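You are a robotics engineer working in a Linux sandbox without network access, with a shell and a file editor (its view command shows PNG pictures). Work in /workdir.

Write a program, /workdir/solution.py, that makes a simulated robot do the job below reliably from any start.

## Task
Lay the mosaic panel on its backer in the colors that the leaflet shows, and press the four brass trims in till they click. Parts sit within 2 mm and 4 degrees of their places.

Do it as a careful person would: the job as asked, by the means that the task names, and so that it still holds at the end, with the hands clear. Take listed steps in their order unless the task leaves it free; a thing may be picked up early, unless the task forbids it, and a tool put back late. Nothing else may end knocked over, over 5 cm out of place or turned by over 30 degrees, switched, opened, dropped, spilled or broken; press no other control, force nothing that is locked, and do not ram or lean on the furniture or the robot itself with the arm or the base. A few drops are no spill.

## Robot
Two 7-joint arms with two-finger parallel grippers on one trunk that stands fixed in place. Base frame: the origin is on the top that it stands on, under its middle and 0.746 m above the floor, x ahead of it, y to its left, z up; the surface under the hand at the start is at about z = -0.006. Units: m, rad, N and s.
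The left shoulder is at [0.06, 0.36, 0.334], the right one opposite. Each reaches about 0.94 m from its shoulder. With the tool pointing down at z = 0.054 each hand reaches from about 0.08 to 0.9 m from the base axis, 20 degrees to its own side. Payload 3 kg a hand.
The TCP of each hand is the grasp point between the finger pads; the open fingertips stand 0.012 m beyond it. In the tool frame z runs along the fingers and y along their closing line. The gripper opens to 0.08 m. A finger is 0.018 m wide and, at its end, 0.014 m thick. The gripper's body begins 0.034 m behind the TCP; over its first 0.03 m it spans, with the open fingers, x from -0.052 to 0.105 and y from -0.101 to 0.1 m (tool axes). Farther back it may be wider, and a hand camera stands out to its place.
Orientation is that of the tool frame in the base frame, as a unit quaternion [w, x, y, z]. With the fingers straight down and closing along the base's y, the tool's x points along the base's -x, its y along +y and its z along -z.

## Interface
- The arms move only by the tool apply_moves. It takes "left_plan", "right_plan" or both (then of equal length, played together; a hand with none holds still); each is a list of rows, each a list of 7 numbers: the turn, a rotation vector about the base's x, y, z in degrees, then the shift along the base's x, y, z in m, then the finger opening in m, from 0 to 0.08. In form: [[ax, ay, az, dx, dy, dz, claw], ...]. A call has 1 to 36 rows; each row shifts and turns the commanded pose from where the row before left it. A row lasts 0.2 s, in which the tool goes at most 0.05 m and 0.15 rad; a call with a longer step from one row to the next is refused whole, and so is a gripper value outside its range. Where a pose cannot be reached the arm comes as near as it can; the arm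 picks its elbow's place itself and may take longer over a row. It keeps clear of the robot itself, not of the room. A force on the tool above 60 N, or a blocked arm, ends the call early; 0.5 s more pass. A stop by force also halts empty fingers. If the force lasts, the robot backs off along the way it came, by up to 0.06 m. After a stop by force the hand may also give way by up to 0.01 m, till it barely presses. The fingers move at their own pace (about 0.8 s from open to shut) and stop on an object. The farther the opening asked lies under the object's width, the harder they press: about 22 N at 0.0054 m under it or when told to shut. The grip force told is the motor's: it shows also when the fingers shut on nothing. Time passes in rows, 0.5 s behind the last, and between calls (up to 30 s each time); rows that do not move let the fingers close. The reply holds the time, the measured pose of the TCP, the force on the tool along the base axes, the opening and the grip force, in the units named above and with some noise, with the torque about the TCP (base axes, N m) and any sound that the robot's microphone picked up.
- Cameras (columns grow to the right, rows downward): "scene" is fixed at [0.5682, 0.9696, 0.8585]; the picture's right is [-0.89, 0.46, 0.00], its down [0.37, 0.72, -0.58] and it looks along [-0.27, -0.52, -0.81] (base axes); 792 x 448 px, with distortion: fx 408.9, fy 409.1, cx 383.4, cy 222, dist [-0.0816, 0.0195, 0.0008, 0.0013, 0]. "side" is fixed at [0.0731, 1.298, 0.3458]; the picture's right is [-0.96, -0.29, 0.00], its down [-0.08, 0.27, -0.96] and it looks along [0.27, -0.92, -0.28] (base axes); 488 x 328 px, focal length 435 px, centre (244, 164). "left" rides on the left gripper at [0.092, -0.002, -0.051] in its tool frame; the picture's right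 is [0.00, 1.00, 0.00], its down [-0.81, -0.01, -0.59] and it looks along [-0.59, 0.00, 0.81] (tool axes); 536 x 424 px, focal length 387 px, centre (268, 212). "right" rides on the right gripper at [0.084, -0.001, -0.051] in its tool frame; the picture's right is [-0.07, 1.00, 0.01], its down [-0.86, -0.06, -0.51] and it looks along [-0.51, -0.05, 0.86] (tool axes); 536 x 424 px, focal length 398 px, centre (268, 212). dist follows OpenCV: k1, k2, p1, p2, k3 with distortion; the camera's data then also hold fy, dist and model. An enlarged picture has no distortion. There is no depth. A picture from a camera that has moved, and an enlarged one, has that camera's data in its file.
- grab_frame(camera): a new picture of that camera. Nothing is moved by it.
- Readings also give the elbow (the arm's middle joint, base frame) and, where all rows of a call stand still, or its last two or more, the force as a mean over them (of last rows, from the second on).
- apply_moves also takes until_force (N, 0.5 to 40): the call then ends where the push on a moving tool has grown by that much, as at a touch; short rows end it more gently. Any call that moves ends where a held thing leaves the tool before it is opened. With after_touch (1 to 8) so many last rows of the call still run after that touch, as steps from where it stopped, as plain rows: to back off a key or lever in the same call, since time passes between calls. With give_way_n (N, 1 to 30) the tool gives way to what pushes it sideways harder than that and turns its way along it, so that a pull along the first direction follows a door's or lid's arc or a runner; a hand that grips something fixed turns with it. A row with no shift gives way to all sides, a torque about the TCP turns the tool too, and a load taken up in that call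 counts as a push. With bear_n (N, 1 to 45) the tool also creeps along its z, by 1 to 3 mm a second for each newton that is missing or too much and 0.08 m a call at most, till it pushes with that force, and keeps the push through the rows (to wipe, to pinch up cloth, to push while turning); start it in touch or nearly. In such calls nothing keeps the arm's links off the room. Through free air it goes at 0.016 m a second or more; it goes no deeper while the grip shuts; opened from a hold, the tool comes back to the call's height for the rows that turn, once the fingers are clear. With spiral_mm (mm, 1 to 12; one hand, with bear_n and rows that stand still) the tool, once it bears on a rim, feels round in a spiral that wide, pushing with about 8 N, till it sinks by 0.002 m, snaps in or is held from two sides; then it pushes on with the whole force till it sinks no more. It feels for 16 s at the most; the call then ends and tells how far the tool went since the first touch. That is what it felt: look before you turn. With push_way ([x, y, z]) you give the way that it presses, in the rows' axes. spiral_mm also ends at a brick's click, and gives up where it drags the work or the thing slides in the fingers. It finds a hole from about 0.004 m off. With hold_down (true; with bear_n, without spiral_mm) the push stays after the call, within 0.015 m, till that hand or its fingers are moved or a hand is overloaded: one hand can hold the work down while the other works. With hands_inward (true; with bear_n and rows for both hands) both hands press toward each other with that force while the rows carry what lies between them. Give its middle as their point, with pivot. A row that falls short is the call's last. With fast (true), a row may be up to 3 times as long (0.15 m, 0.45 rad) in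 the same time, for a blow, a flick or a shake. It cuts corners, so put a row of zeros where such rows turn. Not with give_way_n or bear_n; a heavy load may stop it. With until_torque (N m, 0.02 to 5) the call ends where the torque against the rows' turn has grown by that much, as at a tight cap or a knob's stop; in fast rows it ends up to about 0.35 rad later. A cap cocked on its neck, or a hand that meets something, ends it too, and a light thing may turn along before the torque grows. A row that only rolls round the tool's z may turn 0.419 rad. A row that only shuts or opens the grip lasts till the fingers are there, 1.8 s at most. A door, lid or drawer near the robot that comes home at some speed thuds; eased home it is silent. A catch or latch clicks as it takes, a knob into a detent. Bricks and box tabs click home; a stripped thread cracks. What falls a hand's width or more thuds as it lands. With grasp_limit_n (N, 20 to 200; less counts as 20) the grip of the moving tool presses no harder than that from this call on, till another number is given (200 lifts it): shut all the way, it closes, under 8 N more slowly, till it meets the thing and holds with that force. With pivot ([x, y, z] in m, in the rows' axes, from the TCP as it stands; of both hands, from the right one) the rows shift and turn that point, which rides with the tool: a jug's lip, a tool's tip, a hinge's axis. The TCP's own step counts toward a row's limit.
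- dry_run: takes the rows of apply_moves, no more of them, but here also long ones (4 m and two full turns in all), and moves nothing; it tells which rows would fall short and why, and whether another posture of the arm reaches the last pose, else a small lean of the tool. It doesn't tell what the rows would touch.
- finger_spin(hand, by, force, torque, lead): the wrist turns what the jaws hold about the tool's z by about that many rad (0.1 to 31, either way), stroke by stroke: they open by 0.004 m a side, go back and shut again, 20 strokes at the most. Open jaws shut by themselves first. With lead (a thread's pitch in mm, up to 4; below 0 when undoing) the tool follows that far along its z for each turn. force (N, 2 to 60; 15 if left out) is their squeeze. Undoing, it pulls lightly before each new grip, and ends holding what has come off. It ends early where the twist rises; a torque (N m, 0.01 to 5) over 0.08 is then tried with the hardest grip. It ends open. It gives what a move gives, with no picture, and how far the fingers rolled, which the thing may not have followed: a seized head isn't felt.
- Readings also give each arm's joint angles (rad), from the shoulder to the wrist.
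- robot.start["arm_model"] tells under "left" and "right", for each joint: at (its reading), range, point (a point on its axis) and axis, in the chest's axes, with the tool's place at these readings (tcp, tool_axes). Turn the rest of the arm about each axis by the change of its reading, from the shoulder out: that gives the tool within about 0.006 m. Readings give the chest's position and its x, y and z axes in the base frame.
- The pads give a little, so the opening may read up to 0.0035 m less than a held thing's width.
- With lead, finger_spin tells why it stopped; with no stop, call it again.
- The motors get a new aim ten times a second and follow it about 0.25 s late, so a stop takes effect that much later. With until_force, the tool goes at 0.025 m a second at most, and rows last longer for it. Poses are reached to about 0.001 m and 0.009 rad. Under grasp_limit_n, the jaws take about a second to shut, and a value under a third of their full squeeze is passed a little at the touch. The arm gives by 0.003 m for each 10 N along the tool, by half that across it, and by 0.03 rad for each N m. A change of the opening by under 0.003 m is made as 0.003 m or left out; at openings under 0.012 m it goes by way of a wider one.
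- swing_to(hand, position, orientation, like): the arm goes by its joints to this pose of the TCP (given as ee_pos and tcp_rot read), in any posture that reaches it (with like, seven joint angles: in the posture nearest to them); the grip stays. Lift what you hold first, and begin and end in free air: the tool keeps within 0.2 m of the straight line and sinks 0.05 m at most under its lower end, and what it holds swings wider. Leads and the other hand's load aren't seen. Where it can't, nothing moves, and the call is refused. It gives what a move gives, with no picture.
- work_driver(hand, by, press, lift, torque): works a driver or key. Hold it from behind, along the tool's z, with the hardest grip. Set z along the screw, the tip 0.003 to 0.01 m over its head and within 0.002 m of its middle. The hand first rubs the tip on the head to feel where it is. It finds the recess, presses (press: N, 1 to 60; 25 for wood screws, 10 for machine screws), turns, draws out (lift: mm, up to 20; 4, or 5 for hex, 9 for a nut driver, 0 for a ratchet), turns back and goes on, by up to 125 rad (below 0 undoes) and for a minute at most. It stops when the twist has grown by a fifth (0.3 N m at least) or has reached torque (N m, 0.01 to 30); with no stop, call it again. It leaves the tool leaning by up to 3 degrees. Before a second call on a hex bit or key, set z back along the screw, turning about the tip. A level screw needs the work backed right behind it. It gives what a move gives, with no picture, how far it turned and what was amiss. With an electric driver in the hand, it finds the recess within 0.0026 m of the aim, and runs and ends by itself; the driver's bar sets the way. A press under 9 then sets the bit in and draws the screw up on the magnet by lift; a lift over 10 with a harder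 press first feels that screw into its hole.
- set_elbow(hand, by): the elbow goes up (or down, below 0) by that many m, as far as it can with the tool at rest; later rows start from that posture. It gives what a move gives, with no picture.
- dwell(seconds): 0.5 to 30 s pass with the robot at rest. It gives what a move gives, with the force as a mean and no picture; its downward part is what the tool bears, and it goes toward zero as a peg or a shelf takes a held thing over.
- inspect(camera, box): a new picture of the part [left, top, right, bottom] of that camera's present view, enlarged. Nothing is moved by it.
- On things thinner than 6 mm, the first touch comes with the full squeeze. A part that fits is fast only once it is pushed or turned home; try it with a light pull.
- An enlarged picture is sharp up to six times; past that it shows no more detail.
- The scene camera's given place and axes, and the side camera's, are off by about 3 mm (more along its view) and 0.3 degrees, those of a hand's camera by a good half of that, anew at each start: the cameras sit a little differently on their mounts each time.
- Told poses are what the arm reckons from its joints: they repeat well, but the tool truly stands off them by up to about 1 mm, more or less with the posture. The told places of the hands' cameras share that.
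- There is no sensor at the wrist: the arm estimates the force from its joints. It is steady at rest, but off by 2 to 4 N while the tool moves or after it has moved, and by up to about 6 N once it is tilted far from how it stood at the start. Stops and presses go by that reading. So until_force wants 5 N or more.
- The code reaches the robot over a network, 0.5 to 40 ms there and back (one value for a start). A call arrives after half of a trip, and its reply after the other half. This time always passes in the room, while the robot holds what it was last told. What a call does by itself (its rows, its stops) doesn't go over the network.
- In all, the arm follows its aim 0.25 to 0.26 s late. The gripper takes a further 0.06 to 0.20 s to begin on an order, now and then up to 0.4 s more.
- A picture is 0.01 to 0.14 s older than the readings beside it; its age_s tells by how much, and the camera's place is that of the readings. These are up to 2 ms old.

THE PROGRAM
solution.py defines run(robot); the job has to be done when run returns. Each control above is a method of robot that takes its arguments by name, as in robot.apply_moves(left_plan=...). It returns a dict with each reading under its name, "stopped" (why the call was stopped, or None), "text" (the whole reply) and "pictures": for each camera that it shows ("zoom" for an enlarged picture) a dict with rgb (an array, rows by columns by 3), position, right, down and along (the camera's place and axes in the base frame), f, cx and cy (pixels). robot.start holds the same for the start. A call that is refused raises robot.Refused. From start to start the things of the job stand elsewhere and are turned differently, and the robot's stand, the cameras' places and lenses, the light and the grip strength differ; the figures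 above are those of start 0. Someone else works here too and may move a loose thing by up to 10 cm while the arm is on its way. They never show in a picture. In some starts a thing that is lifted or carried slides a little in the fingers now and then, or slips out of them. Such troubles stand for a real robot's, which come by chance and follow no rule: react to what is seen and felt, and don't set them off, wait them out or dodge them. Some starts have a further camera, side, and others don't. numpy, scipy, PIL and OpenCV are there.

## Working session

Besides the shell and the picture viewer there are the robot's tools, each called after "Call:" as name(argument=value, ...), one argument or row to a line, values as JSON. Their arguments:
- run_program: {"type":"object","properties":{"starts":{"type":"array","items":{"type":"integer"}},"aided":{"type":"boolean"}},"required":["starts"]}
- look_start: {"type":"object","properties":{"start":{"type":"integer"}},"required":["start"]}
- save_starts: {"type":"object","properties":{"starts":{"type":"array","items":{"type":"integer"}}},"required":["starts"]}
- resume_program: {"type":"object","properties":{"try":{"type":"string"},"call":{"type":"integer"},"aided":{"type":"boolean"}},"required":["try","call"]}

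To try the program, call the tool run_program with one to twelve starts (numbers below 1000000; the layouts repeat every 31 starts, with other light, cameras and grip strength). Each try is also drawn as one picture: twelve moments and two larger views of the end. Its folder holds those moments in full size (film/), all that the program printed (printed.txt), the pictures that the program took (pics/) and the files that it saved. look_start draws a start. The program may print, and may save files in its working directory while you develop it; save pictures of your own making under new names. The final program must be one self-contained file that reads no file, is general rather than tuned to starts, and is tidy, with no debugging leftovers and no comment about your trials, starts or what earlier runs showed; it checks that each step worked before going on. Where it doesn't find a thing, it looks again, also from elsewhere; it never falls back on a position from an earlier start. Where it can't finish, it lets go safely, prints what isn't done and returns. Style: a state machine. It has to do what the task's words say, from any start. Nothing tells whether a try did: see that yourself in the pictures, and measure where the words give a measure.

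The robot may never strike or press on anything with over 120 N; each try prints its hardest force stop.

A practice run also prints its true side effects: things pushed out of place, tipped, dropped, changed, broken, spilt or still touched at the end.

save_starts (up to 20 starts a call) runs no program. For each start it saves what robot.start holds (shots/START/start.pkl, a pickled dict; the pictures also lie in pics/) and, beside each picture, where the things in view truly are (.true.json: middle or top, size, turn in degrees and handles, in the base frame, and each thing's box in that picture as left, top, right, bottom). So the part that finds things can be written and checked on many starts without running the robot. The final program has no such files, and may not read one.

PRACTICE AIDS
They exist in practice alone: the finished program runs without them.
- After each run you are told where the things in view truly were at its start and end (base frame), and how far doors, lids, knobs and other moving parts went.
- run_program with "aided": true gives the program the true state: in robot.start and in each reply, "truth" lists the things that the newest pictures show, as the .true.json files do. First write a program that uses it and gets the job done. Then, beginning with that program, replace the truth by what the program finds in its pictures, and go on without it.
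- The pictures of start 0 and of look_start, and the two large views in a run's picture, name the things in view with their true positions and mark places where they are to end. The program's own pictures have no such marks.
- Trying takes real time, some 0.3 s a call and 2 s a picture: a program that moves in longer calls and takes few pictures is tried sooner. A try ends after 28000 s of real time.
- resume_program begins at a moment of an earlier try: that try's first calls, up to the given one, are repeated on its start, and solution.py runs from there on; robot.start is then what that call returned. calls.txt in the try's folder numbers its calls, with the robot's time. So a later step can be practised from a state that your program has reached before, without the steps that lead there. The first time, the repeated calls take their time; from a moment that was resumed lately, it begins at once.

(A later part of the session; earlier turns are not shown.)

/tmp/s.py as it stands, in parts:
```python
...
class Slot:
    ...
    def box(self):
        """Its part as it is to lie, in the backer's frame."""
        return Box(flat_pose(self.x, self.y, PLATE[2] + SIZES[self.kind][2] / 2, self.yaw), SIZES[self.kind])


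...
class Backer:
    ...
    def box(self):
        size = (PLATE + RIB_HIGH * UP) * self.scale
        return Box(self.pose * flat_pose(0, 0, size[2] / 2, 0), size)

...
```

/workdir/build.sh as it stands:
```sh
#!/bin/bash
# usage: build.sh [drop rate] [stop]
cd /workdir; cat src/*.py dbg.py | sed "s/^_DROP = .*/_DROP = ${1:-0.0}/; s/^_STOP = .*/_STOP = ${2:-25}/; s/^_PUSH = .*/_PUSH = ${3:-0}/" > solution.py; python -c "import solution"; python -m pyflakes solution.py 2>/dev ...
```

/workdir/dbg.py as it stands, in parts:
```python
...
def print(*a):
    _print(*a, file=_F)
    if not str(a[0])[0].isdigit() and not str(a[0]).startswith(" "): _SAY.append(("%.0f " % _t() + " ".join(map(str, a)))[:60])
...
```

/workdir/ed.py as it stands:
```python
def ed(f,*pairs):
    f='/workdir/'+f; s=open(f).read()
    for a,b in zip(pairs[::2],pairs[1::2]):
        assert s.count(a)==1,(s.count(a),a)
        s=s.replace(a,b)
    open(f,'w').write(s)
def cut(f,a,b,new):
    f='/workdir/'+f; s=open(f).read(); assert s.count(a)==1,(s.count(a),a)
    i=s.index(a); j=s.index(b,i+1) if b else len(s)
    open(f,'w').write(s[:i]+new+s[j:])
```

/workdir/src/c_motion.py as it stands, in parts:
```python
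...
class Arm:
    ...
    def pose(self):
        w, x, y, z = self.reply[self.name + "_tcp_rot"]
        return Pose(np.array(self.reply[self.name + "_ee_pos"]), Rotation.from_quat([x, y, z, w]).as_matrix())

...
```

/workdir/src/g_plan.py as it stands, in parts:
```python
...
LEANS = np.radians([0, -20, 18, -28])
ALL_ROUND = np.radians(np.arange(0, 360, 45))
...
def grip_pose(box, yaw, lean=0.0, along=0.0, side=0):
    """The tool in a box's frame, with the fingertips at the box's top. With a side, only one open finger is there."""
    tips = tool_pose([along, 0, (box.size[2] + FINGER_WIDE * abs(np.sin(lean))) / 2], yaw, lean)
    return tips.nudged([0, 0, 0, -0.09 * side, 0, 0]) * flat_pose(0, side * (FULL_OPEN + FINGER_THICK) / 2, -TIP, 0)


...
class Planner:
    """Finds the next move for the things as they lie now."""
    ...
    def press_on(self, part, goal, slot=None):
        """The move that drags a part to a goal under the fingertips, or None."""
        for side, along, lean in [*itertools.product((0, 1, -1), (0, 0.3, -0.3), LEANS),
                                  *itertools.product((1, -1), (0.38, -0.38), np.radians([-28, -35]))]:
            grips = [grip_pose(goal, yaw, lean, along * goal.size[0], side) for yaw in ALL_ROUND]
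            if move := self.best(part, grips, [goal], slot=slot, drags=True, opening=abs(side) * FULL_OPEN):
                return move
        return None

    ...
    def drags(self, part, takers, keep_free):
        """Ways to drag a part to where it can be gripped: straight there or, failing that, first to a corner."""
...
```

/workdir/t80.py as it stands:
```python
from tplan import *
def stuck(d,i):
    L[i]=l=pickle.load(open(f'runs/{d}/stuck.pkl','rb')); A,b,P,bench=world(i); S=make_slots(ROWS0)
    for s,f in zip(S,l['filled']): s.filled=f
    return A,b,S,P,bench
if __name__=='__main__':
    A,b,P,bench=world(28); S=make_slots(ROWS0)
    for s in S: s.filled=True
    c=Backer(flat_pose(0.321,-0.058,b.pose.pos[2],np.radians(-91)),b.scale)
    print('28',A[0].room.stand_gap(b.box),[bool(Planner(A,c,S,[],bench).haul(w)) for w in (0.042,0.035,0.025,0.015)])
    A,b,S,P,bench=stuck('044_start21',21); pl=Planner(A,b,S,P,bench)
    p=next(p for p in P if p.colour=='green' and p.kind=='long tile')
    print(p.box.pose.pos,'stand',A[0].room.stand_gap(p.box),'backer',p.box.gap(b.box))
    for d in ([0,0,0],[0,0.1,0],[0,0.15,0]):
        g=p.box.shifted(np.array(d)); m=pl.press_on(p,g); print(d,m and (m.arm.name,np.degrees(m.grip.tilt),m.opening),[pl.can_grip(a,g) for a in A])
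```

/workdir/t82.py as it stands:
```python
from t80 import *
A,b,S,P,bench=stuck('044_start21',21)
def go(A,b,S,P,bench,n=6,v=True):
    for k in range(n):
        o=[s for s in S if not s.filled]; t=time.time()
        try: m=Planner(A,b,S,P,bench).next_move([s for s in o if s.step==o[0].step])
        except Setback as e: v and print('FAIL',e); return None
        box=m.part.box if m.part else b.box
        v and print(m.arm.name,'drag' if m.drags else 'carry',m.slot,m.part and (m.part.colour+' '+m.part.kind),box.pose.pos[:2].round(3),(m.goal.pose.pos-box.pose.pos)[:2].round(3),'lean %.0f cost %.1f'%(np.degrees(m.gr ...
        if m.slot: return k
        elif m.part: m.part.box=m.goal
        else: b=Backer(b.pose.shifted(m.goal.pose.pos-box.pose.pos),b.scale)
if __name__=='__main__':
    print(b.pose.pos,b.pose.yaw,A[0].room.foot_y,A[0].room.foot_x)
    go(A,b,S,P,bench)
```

```bash
cd /workdir && cat src/c_motion.py
```

```text
# The camera mast between the arms, as balls (x, y, z, radius): foot, bracket, pole.
MAST_BALLS = np.array([[0, 0, 0.03, 0.056], [-0.07, 0, 0.1, 0.05]]
                      + [[x, y, 0.103, 0.018] for x in (0.03, 0.06) for y in (-0.012, 0.012)]
                      + [[-0.1 * z, 0, z, 0.022] for z in np.arange(0.13, 0.9, 0.05)])
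STAND_TOP, STAND_SLOPE, STAND_RECESS = 0.31, 0.45, 0.032    # outline that covers a leaflet stand, front or back
NEIGHBOURS_TOP = 0.19                                       # covers the things of the jobs on either side
PASSING_HEIGHT = 0.038                                      # over the table: clears the finished panel
HOVER = 21 * MM                                             # the hand pauses this far over its work
PLAY = 3 * MM                                               # between an open finger and the part
GIVE = 0.33 * MM                                            # of the arm, for each newton
PARKED = np.array([-1.3, -0.2, 0.0, 2.0, 0.0, 1.34, -1.3])


class Setback(Exception):
    """A step did not work out; the state machine looks again and tries anew."""


class OutOfReach(Setback):
    """An arm cannot go where it was meant to."""


class ForceStop(Setback):
    """The robot has ended a move because of the force on the tool."""


def shortest_way(nodes, passable):
    """The postures on the quickest way from the first node to the second, or None."""
    cost = np.abs(nodes[:, None] - nodes).max(2) + 0.6
    verdict = cache(lambda a, b: passable(nodes[a], nodes[b]))
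    while True:
        distance, before = dijkstra(cost, indices=0, return_predecessors=True)
        if np.isinf(distance[1]):
            return None
        way = [1]
        while way[0] != 0:
            way.insert(0, int(before[way[0]]))
        blocked = next((leg for leg in itertools.pairwise(way) if not verdict(*leg)), None)
        if blocked is None:
            return nodes[way]
        cost[blocked] = np.inf


class Room:
    """What the arms must keep clear of: the table, the stands behind the work, other jobs, the robot."""

    def __init__(self):
        self.table = 0.0                          # its height
        self.foot_y, self.foot_x = np.array([-1.0, 1.0]), np.array([0.4, 0.4])
        self.leeway = 0.0                         # so much of the margin before the stands is given up
        self.ends = (0.0, 0.0)                    # of this job's place along the table; beyond them the arms stay high

    def along(self, points):
        """How far along the table points lie."""
        way = np.array([self.foot_x[-1] - self.foot_x[0], self.foot_y[-1] - self.foot_y[0], 0])
        return points @ way / np.linalg.norm(way)

    def inside(self, points):
        """How far points lie from the nearer end of this job's place (below 0: beyond it)."""
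        along = self.along(points)
        return np.minimum(along - self.ends[0], self.ends[1] - along)

    def foot(self, y):
        """How far ahead the stands begin."""
        return np.interp(y, self.foot_y, self.foot_x)

    def stand_gap(self, box):
        """How far before the stands a box lies."""
        x, y, _ = box.corners().T
        return float((self.foot(y) - x).min())

    def clearance(self, model, q, load, other, other_q):
        """Room to spare for each posture in q, with a load in the hand and the other arm in posture other_q."""
        centres, radii = model.balls(q, load)
        x, y, z = centres[..., 0], centres[..., 1], centres[..., 2] - self.table
        ahead = self.foot(y) + np.minimum(STAND_SLOPE * z, STAND_RECESS) + self.leeway - x
        spare = (np.minimum.reduce([np.maximum(ahead, z - STAND_TOP), np.where(radii > 0, z - 0.022, np.inf),
                                    np.maximum(self.inside(centres), z - NEIGHBOURS_TOP)]) - radii).min(1)
        other_centres, other_radii = other.balls(other_q, None)
        fixed = np.vstack([np.c_[other_centres[0], other_radii], MAST_BALLS])
        feet = np.vstack([model.foot_balls(), other.foot_balls()])
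        for balls, first, margin in ((fixed, 0, 0.012), (feet, 11, 0)):
            mine = centres[:, first:]
            squared = (mine ** 2).sum(2)[..., None] - 2 * mine @ balls[:, :3].T + (balls[:, :3] ** 2).sum(1)
            gaps = np.sqrt(np.abs(squared)) - radii[first:, None] - balls[:, 3]
            spare = np.minimum(spare, gaps.min((1, 2)) - margin)
        gaps = np.linalg.norm(centres[:, 17:, None] - centres[:, None, :6], axis=3) - radii[17:, None] - radii[:6]
        return np.minimum(spare, gaps.min((1, 2)) - 0.012)


class Arm:
    """Moves one arm and keeps its newest readings."""

    def __init__(self, robot, name, room):
        start = robot.start
        chest = Pose(np.array(start["chest position"]), np.array(start["chest axes"]).T)
        self.robot, self.name, self.room = robot, name, room
        self.model = ArmModel(start["arm_model"][name], chest)
        self.other = None
        self.reply = start
        self.opening = FULL_OPEN
        self.load = None                              # the held part as a box in the tool frame
        self.camera = self.pose.inverse() * camera_pose(start["pictures"][name])
        self.mount = Pose(np.zeros(3), np.eye(3))     # the camera's true pose in its told one
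        self.clicks = 0                               # heard while this arm moved
        self.barred = np.zeros((0, 7))                # postures that the arm could not get to

    @property
    def pose(self):
        w, x, y, z = self.reply[self.name + "_tcp_rot"]
        return Pose(np.array(self.reply[self.name + "_ee_pos"]), Rotation.from_quat([x, y, z, w]).as_matrix())

    @property
    def joints(self):
        return np.array(self.reply[self.name + "_joint angles"])

    @property
    def width(self):
        return self.reply[self.name + "_gripper_width"]

    @property
    def holds(self):
        """Whether the fingers have shut on something."""
        return self.opening == 0 and self.width > 4 * MM

    @property
    def tip(self):
        """The height of the fingertips."""
        return float(self.pose.to_world(TIP * UP)[2])

    @property
    def passing_height(self):
        """How high the hand and its load are carried: a long load higher, as it may come to hang askew."""
        return self.room.table + PASSING_HEIGHT + (0.1 * self.load.size[0] if self.load else 0)

    def clearance(self, q, other_q=PARKED):
        return self.room.clearance(self.model, q, self.load, self.other.model, other_q)

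    def postures(self, poses, margin=0.0):
        """The postures at the last of some nearby poses from which all are reached, and their strain."""
        q = self.model.postures(poses[0])
        strain = np.zeros(len(q))
        for pose in poses:
            if len(q):
                q, reached = self.model.solve(pose.pos, pose.rot, q)
                barred = (np.abs(q[:, None] - self.barred).max(2) < 0.12).any(1)
                free = reached & ~barred & (self.clearance(q) > margin)
                q, strain = q[free], np.maximum(strain, self.model.strain(q))[free]
        return q, strain

    def vantage(self, point, distance, yaw, lean):
        """The postures that turn the camera on a point, and their strain."""
        tool = tool_pose(point, yaw, lean)
        return self.postures([tool.shifted(point - (tool * self.camera).to_world([0, -0.12 * distance, distance]))])

    def snap(self):
        self.play(self.rows())
        picture = self.robot.grab_frame(camera=self.name)["pictures"][self.name]
        return View(picture, self.mount, [box.grown(3 * MM) for box in finger_boxes(self.pose, self.width)])

    def take(self, reply):
        self.reply = reply
        if any(word in str(reply.get("heard")) for word in ("click", "snap")):
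            self.clicks, self.load = self.clicks + 1, None          # what has clicked must not be lifted again
        if "passed its limit" in str(reply["stopped"]):
            raise ForceStop("the hand was stopped by force")
        return reply["stopped"]

    # Straight moves

    def play(self, rows, **options):
        rows = [[float(v) for v in row] for row in rows]
        for first in range(0, len(rows), 36):
            if self.take(self.robot.apply_moves(**{self.name + "_plan": rows[first:first + 36]}, **options)):
                break
        return self.reply["stopped"]

    def rows(self, shift=(0, 0, 0), speed=0.15):
        count = max(1, int(np.ceil(np.linalg.norm(shift) / (0.2 * speed))))
        return [[0, 0, 0, *np.divide(shift, count), self.opening]] * count

    def rise(self, by):
        self.play(self.rows(by * UP))

    def advance(self, by):
        """Move along the fingers."""
        self.play(self.rows(by * self.pose.rot[:, 2], speed=0.05))

    def roll(self, vector, point):
        """Turn the hand slowly by a rotation vector about a point."""
        self.play([[*np.degrees(vector) / 12, 0, 0, 0, self.opening]] * 12, pivot=(point - self.pose.pos).tolist())

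    def rise_to(self, tip):
        """Bring the fingertips to a height; after a touch the arm is sprung, so it may take a second step."""
        for _ in range(3):
            if abs(tip - self.tip) > 0.55 * MM:
                self.rise(tip - self.tip)

    def sink(self, lowest, speed=0.01):
        """Feel down with the fingertips to a height; tells whether the hand met something on the way."""
        return bool(self.play(self.rows((lowest - self.tip) * UP, speed), until_force=6))

    def touch(self, lowest):
        """Feel down till the hand meets something; gives the height of the fingertips there."""
        try:
            met = self.sink(lowest)
        except ForceStop:
            self.rise(4 * MM)
            met = self.sink(lowest, speed=0.005)
        if not met:
            raise Setback("the fingers felt nothing under them")
        return self.tip

    def press(self, force):
        """From a touch on, press down with about that force."""
        felt = np.linalg.norm(self.reply[self.name + "_ft_force"])
        self.play(self.rows((felt - force) * GIVE * UP, speed=0.01))

    def set_fingers(self, opening):
        if opening != self.opening:
            self.opening = float(min(opening, FULL_OPEN))
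            self.play(self.rows())

    # Moves by the joints

    def passable(self, start, goal):
        """Whether the direct swing between two postures is free and passes over all that lies on the table."""
        q = np.linspace(start, goal, 3 + int(np.abs(goal - start).max() / 0.05))
        _, _, pos, rot = self.model.forward(q)
        low_points = np.vstack([FINGER_TIPS, self.load.corners()]) if self.load else FINGER_TIPS
        lowest = pos[:, 2] + (rot[:, 2] @ low_points.T).min(1)
        from_ends = np.linalg.norm(pos[:, None] - pos[[0, -1]], axis=2) + 0.05 * np.linalg.norm(
            rot[:, None, :, 0] - rot[[0, -1], :, 0], axis=2)
        floor = np.minimum(self.passing_height, (lowest[[0, -1]] - 3 * MM + 0.3 * from_ends).min(1))
        if np.any(lowest < floor) or rot[:, 2, 2].max() > -0.6:
            return False
        spare = self.clearance(q, self.other.joints)
        return bool(np.all(spare > min(0, spare[0] - MM, spare[-1] - MM) + np.minimum(0.06 * from_ends.min(1), 0.012)))

    def steps_from(self, q, toward, chance):
        """Random postures not far from those in q, with the hand about upright; an empty hand tends upward."""
        along, twist, follow, stray = chance.uniform(0, 1, (4, len(q), 1))
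        seeds = q + 0.6 * along * (toward - q) + twist * chance.normal(0, 0.4, q.shape)
        pos, (_, _, ahead, rot) = self.model.forward(q)[2], self.model.forward(seeds)
        pos += follow * (ahead - pos) + 0.12 * stray * chance.normal(0 if self.load else UP, 1, pos.shape)
        pos[:, 2] = np.maximum(pos[:, 2], self.passing_height + 0.035)
        upright = np.array([tool_pose(UP, Pose(UP, facing).yaw).rot for facing in rot])
        return self.model.solve(pos, upright, seeds, rounds=6, margin=0.06)[0]

    def detours(self, goal):
        """Sets of postures by way of which goal is reached: random trees grow from both ends till they meet."""
        trees, chance = [[[self.joints]], [[goal]]], np.random.default_rng(len(self.barred))
        for _ in range(120):
            trees.sort(key=len)
            ends, far_ends = (np.array([branch[-1] for branch in tree]) for tree in trees)
            roots = chance.integers(len(ends), size=20)
            steps = self.steps_from(ends[roots], chance.choice(far_ends, 20), chance)
            for root, q, spare in zip(roots, steps, self.clearance(steps, self.other.joints)):
                if spare > 0.01 and self.passable(ends[root], q):
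                    trees[0].append(trees[0][root] + [q])
                    far = np.linalg.norm(far_ends - q, axis=1).argmin()
                    if self.passable(q, far_ends[far]):
                        yield trees[0][-1][1:] + trees[1][far][1:]

    def way_to(self, goal):
        """Postures that lead from the present one to goal by free swings, or None."""
        if self.passable(self.joints, goal):
            return [self.joints, goal]
        stops = [q for detour in itertools.islice(self.detours(goal), 6) for q in detour]
        return shortest_way(np.array([self.joints, goal, *stops]), self.passable)

    def swing(self, start, goal, splits=3):
        """Swing straight in the joints, in legs short enough for swing_to. Tells whether the arm got there.

        The leg before may have ended in another posture than start; then the way is checked anew.
        """
        if np.abs(self.joints - start).max() > 0.12 and not self.passable(self.joints, goal):
            return False
        way, pose = np.linspace(self.joints, goal, 9), self.model.pose_at(goal)
        pos = self.model.forward(way)[2]
        if np.linalg.norm(pos - np.linspace(pos[0], pos[-1], 9), axis=1).max() < 0.12:
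            x, y, z, w = Rotation.from_matrix(pose.rot).as_quat().tolist()
            with suppress(self.robot.Refused):
                stopped = self.take(self.robot.swing_to(hand=self.name, position=pose.pos.tolist(),
                                                        orientation=[w, x, y, z], like=goal.tolist()))
                if stopped and "robot's body" not in stopped:
                    raise Setback(stopped)
                return not stopped
        return splits > 0 and all(self.swing(*leg, splits - 1) for leg in itertools.pairwise(way[::4]))

    def travel(self, goal):
        if goal is None:
            raise OutOfReach("the hand has no room there")
        for _ in range(3):
            way = self.way_to(goal)
            if way is None:
                break
            if all(self.swing(*leg) for leg in itertools.pairwise(way)):
                return
        self.barred = np.vstack([self.barred, goal])
        raise OutOfReach("there is no free way for the arm")

    def park(self):
        if np.abs(self.joints - PARKED).max() > 0.2:
            self.travel(PARKED)

    def go(self, goal):
        """Travel with the other arm out of the way."""
        self.other.park()
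        self.travel(goal)

    def posture(self, pose, like):
        """A free posture at a pose that is like the given one, or None."""
        for seeds in (like, like + np.random.default_rng(0).normal(0, 0.25, (24, 7))):
            q, reached = self.model.solve(pose.pos, pose.rot, seeds, margin=0.01)
            q = q[reached & (self.clearance(q) > -3 * MM)]
            if len(q):
                return q[np.abs(q - like).max(1).argmin()]
        return None

    def aim(self, pose, like):
        self.go(self.posture(pose, like))

    def bring(self, goal, like):
        """Bring the load to hover over a goal, if possible from straight above."""
        tool = goal.pose * self.load.pose.inverse()
        with suppress(OutOfReach):
            self.aim(tool.raised(self.passing_height + 6 * MM - goal.bottom), like)
        self.aim(tool.raised(HOVER), like)

    def set_down(self, goal, like):
        """Bring the load down on the table; one that has turned in the fingers is pressed level there."""
        self.bring(goal, like)
        expected = self.tip - HOVER
        if self.holds and self.touch(expected - 8 * MM) > expected + 6 * MM:
            self.play(self.rows() * 10, bear_n=14)
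        if not self.holds or self.tip > expected + 12 * MM:
            raise Setback("the part did not come down on the table")

    def release(self):
        self.load = None
        self.set_fingers(self.width + 2 * PLAY + MM)
```

```bash
cd /workdir && PYTHONPATH=. python - <<'E'
from ed import *
ed('src/g_plan.py','''        for side, along, lean in [*itertools.product((0, 1, -1), (0, 0.3, -0.3), LEANS),
                                  *itertools.product((1, -1), (0.38, -0.38), np.radians([-28, -35]))]:
            grips = [grip_pose(goal, yaw, lean, along * goal.size[0], side) for yaw in ALL_ROUND]
''','''        usual = itertools.product((0, 1, -1), (0, 0.3, -0.3), LEANS, [45])
        cramped = itertools.product((1, -1), (0.38, -0.38), np.radians([-28, -35, 20]), [15])
        for side, along, lean, step in [*usual, *cramped]:
            grips = [grip_pose(goal, yaw, lean, along * goal.size[0], side) for yaw in np.radians(range(0, 360, step))]
''')
E
./build.sh; cat > t99.py <<'E'
from t80 import *
from t82 import go
A,b,S,P,bench=stuck('047_start223',6)
print([(p.colour,p.kind,p.box.pose.pos.round(3)) for p in P])
print([str(s) for s in S if not s.filled])
p=min(P,key=lambda p:np.linalg.norm(p.box.pose.pos[:2]-[0.176,0.348]))
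pl=Planner(A,b,S,P,bench); t=time.time()
for m,pa in itertools.islice(pl.drags(p,A,[]),3):
    print(m.arm.name,(m.goal.pose.pos-p.box.pose.pos).round(3),np.degrees(m.grip.tilt),np.degrees(m.grip.yaw),m.opening,m.start.round(2),time.time()-t)
print(time.time()-t)
E
timeout 550 python t99.py
```

```text
[('white', 'long tile', array([ 0.117,  0.089, -0.004])), ('brass', 'long trim', array([ 0.228, -0.136, -0.002])), ('brass', 'short trim', array([ 0.312,  0.122, -0.002])), ('brass', 'short trim', array([ 0.383, -0.443, -0.002])), ('brass', 'long trim', array([ 0.15 , -0.093, -0.002])), ('brown', 'medium tile', array([ 0.442,  0.161, -0.004])), ('black', 'medium tile', array([ 0.449, -0.314, -0.004])), ('green', 'long tile', array([ 0.403,  0.272, -0.004])), ('green', 'short tile', array([ 0.318, -0.267, -0.004])), ('white', 'medium tile', array([ 0.177,  0.349, -0.004])), ('brown', 'short tile', array([ 0.169, -0.277, -0.004]))]
['white medium tile of step 4', 'green long tile of step 5', 'black medium tile of step 5', 'brown short tile of step 5', 'brown medium tile of step 6', 'green short tile of step 6', 'white long tile of step 6', 'brass short trim of step 7', 'brass short trim of step 7', 'brass long trim of step 8', 'brass long trim of step 8']
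right [ 0.043 -0.079  0.   ] 35.329821203269454 14.999999999999998 0.08 [0.82 0.99 0.56 1.67 0.31 0.27 1.63] 7.015506744384766
right [ 0.086 -0.025  0.   ] 35.329821203269454 14.999999999999998 0.08 [0.82 0.99 0.56 1.67 0.31 0.27 1.63] 7.057785511016846
right [ 0.058 -0.105  0.   ] 35.329821203269454 14.999999999999998 0.08 [0.82 0.99 0.56 1.67 0.31 0.27 1.63] 7.14334774017334
7.143589973449707
```

```bash
cd /workdir && ./build.sh && awk 'length>120' src/*.py | head; cat dbg.py | head -150; cat lg.sh
```

```text
# ---- development hook ----
import pickle, time as _time
np.set_printoptions(precision=4, suppress=True, linewidth=200)
_REC, _JOB, _SW, _SAY, _N, _TRUTH = [], [], [], [], [0], [None]
_STOP = 25
_DROP = 0.0
_LIMIT = 4000
_PUSH = 0
def _push(j):
    n = 0
    for part in sorted(j.parts, key=lambda p: j.room.stand_gap(p.box) - 0.1 * ("trim" in p.kind)):
        j.room.leeway = 10 * MM; pl = j.planner()
        for over in (6, 3, 0, -3):
            goal = part.box.shifted(np.array([j.room.stand_gap(part.box) + over * MM, 0, 0]))
            if pl.blockers(part, sweep(part.box, goal)) or meets(j.backer.box, sweep(part.box, goal)): continue
            if m := pl.press_on(part, goal):
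                j.move = m; j.slide(part.box, 8); part.box = goal; n += 1
                _log("PUSHED", part.colour, part.kind, goal.pose.pos.round(3), over, "lean %.0f" % np.degrees(m.grip.tilt), m.opening); break
        if n >= _PUSH: break
    j.move = None
def _t():
    return max(a.reply["time_s"] for a in _JOB[0].arms)
_F = open("log.txt", "w", buffering=1)
_print = print
def print(*a):
    _print(*a, file=_F)
    if not str(a[0])[0].isdigit() and not str(a[0]).startswith(" "): _SAY.append(("%.0f " % _t() + " ".join(map(str, a)))[:60])
def _log(*a):
    print("   ", *a)
def _wrap(owner, name, after):
    f = owner[name] if isinstance(owner, dict) else getattr(owner, name)
    def g(*a, **k):
        r = f(*a, **k); after(r, *a, **k); return r
    g.__name__ = name
    if isinstance(owner, dict): owner[name] = g
    else: setattr(owner, name, g)
def _pp(p): return (p.pos.copy(), p.rot.copy())
def _bx(b): return (*_pp(b.pose), b.size.copy())
def _snap(v, arm):
    j = _JOB[0]
    v.n = len(_REC)
    _REC.append(dict(state=_JOB[1], hand=arm.name, rgb=v.rgb.astype(np.uint8), told=_pp(v.told), pose=_pp(v.pose), f=v.focal, c=v.centre,
                     blockers=[_bx(b) for b in v.blockers], tool=_pp(arm.pose), load=arm.load and _bx(arm.load), t=_t(),
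                     backer=j.backer and (*_pp(j.backer.pose), j.backer.scale), filled=[s.filled for s in j.slots],
                     slot=j.move and j.move.slot and j.slots.index(j.move.slot), part=j.move and j.move.part and _bx(j.move.part.box),
                     mat_tint=j.mat_tint, truth=_TRUTH[0], asks=[]))
_wrap(Arm, "snap", _snap)
def _take(r, arm, reply):
    if reply.get("heard") or (r and "as much as was asked" not in str(r)): _log("heard", reply.get("heard"), "| stopped", str(r)[:70])
_tk = Arm.take
def _take2(arm, reply):
    _take(reply["stopped"], arm, reply); return _tk(arm, reply)
Arm.take = _take2
_wrap(Arm, "press", lambda r, arm, f: _log("press", f, "%.1f" % ((arm.tip - _JOB[0].backer.seat(_JOB[0].move.slot).top) / MM), arm.reply[arm.name + "_ft_force"]))
_wrap(Arm, "touch", lambda r, arm, low: _log("touch %.1f over table, %.1f over lowest" % ((r - arm.room.table) / MM, (r - low) / MM)))
def _fb(r, view, backer, *a):
    _log("#%d backer %.2f d" % (view.n, r[1]), ((r[0].pose.pos - backer.pose.pos) / MM).round(1), "%.2f deg" % np.degrees(wrap(r[0].pose.yaw - backer.pose.yaw)))
_wrap(globals(), "follow_backer", _fb)
_wrap(globals(), "locate_backer", _fb)
def _fx(r, view, box, *a):
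    _log("#%d box %.2f d" % (view.n, r[1]), (box.pose.to_local(r[0].pose.pos) / MM).round(1), np.degrees(turn_vector(box.pose.rot.T @ r[0].pose.rot)).round(1))
_wrap(globals(), "fit_box", lambda r, views, *a: _JOB[1] in ("pick", "drag") and _fx(r, views[0], *a))
_wrap(globals(), "fit_held", _fx)
def _fs(r, views, greys, size, colour, middle, radius, seats, possible):
    j = _JOB[0]; solids = [j.backer.box.shifted(-RIB_HIGH * UP), *j.backer.laid(j.slots), *(part.box for part in j.parts)]
    _REC[-1]["asks"].append(dict(views=[v.n for v in views], greys=greys, size=size, colour=colour, middle=middle, radius=radius, solids=[_bx(b) for b in solids]))
    b = r[0]
    _log("#%d stray" % views[-1].n, colour, "%.0f %.2f" % (size[0] / MM, r[1]), b and ((b.pose.pos - middle[2] * UP).round(3), "yaw %.0f tilt %.0f h %.0f" % (np.degrees(b.pose.yaw), np.degrees(b.pose.tilt), b.size[2] / MM)))
    for t in _TRUTH[0] or []:
        if colour in t["name"] and abs(max(t["size"]) - size[0]) < 0.008 and np.linalg.norm(t["centre"] - middle) < 0.15: _log("  true", (t["centre"] - middle[2] * UP).round(3), t["yaw"], t["tilt"])
_wrap(globals(), "find_stray", _fs)
_wrap(Job, "check_grip", lambda r, j: _JOB[1] == "pick" and _log("width %.1f" % ((j.move.arm.width - grip_span(j.move.goal, j.move.grip)) / MM)))
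def _lift(r, j, box):
    a = j.move.arm
    if "trim" in j.move.part.kind: _log("lifted along %.3f width %.1f" % (j.move.grip.pos[0], a.width / MM), "F", np.round(a.reply[a.name + "_ft_force"], 1), "T", np.round(a.reply[a.name + "_torque"], 2))
_wrap(Job, "lift", _lift)
def _state(name):
    f = getattr(Job, name)
    def g(j):
        _JOB[:] = [j, name]
        print("%6.1f %s" % (_t(), name)) if name not in ("choose", "search") else None
        t = _time.process_time()
        if name == "let_go":
            _N[0] += 1
            if _N[0] >= _STOP or _t() > _LIMIT: j.setbacks = 99
        try: r = f(j)
        except Setback:
            if name == "choose": _dump(j, "stuck.pkl")
            raise
        if name == "choose" and j.move:
            m = j.move; box = m.part.box if m.part else j.backer.box
            print("%6.1f CHOOSE" % _t(), m.arm.name, r.__name__, m.slot, m.part and m.part.kind, box.pose.pos[:2].round(3), (m.goal.pose.pos - box.pose.pos)[:2].round(3),
                  "lean %.0f cost %.1f cpu %.1f" % (np.degrees(m.grip.tilt), m.cost, _time.process_time() - t), "LEEWAY" * int(j.room.leeway > 0))
        if name == "gauge":
            _log("backer", j.backer.pose.pos, "%.2f deg scale %.4f" % (np.degrees(j.backer.pose.yaw), j.backer.scale), [(a.mount.pos / MM).round(1) for a in j.arms])
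        if name == "survey":
            _log("parts %d of %d, cpu %.1f" % (len(j.parts), len(j.open_slots()), _time.process_time() - t))
            if len(j.open_slots()) == 19 and not hasattr(j, "_lay"):
                j._lay = 1; _dump(j, "lay.pkl")
                if _PUSH: _push(j)
        return r
    g.__name__ = name
    setattr(Job, name, g)
def _dump(j, name):
    pickle.dump(dict(foot=(j.room.foot_y, j.room.foot_x), backer=(*j.backer.pose.pos, j.backer.pose.yaw, j.backer.scale), filled=[s.filled for s in j.slots], ends=j.room.ends, bench=j.bench.pose.pos,
                     parts=[(p.kind, p.colour, *p.box.pose.pos, p.box.pose.yaw) for p in j.parts]), open(name, "wb"))
for _n in "clear find scout gauge survey search regain choose pick fish put drag shove tip_over hand_over place seat latch inspect let_go finish".split():
    if hasattr(Job, _n): _state(_n)
class _Robot:
    def __init__(s, r): s._r = r; s.rng = np.random.default_rng(int(r.start["pictures"]["scene"]["rgb"].sum())); s.load = None; s.n = 0
    def __getattr__(s, n): return getattr(s._r, n)
    def grab_frame(s, **k):
        r = s._r.grab_frame(**k); _TRUTH[0] = r.get("truth"); return r
    def swing_to(s, **k):
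        j = _JOB[0]; arm = j.arms[HANDS.index(k["hand"])]; q0 = arm.joints
        drop = False
        if _DROP and arm.load and arm.load is not s.load and _JOB[1] in ("place", "put") and not j.move.part.stray and j.setbacks == 0 and np.linalg.norm((j.move.goal.pose.pos - k["position"])[:2]) < 0.03:
            s.load = arm.load
            if drop := s.rng.uniform() < _DROP:
                q = k["like"] + (q0 - k["like"]) * s.rng.uniform(0.1, 0.85) ** 2; p = arm.model.pose_at(q); x, y, z, w = Rotation.from_matrix(p.rot).as_quat().tolist()
                k.update(position=p.pos.tolist(), orientation=[w, x, y, z], like=q.tolist())
        e = dict(t=_t(), q0=q0, other=arm.other.joints, **k); _SW.append(e)
        try:
            r = s._r.swing_to(**k)
        except s._r.Refused as x:
            e["refused"] = str(x); _log("REFUSED", k["hand"], np.round(k["position"], 3), np.round(k["like"], 2), str(x)[:100]); raise
        e["q1"] = np.array(r[k["hand"] + "_joint angles"]); e["text"] = r["text"]
        if drop:
            s._r.apply_moves(**{k["hand"] + "_plan": [[0, 0, 0, 0, 0, 0, min(0.08, arm.width + 0.004)]]})
            r = dict(s._r.apply_moves(**{k["hand"] + "_plan": [[0, 0, 0, 0, 0, 0, 0]]})); r["stopped"] = "injected drop"
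        return r
def run(robot):
    try:
        Job(_Robot(robot)).run()
    finally:
        for e in _REC: e["rgb"] = cv2.imencode(".png", e["rgb"])[1]
        pickle.dump(_REC, open("rec.pkl", "wb")); pickle.dump(_SW, open("sw.pkl", "wb"))
        _print(len(_SAY), "; ".join(_SAY[-3:]))
#!/bin/bash
# usage: lg.sh run [from] [to]  -- compact log
awk -v a=${2:-0} -v b=${3:-99999} '{ if ($1 ~ /^[0-9]+\.[0-9]$/) t=$1; if (t+0>=a && t+0<=b) print }' runs/$1/log.txt | grep -v "REFUSED\| regain$\| let_go$\| pick$\| place$\| seat$\| put$\| drag$\| fish$\| shove$" | sed 's/array(//; s/  */ /g' | cut -c1-130
```

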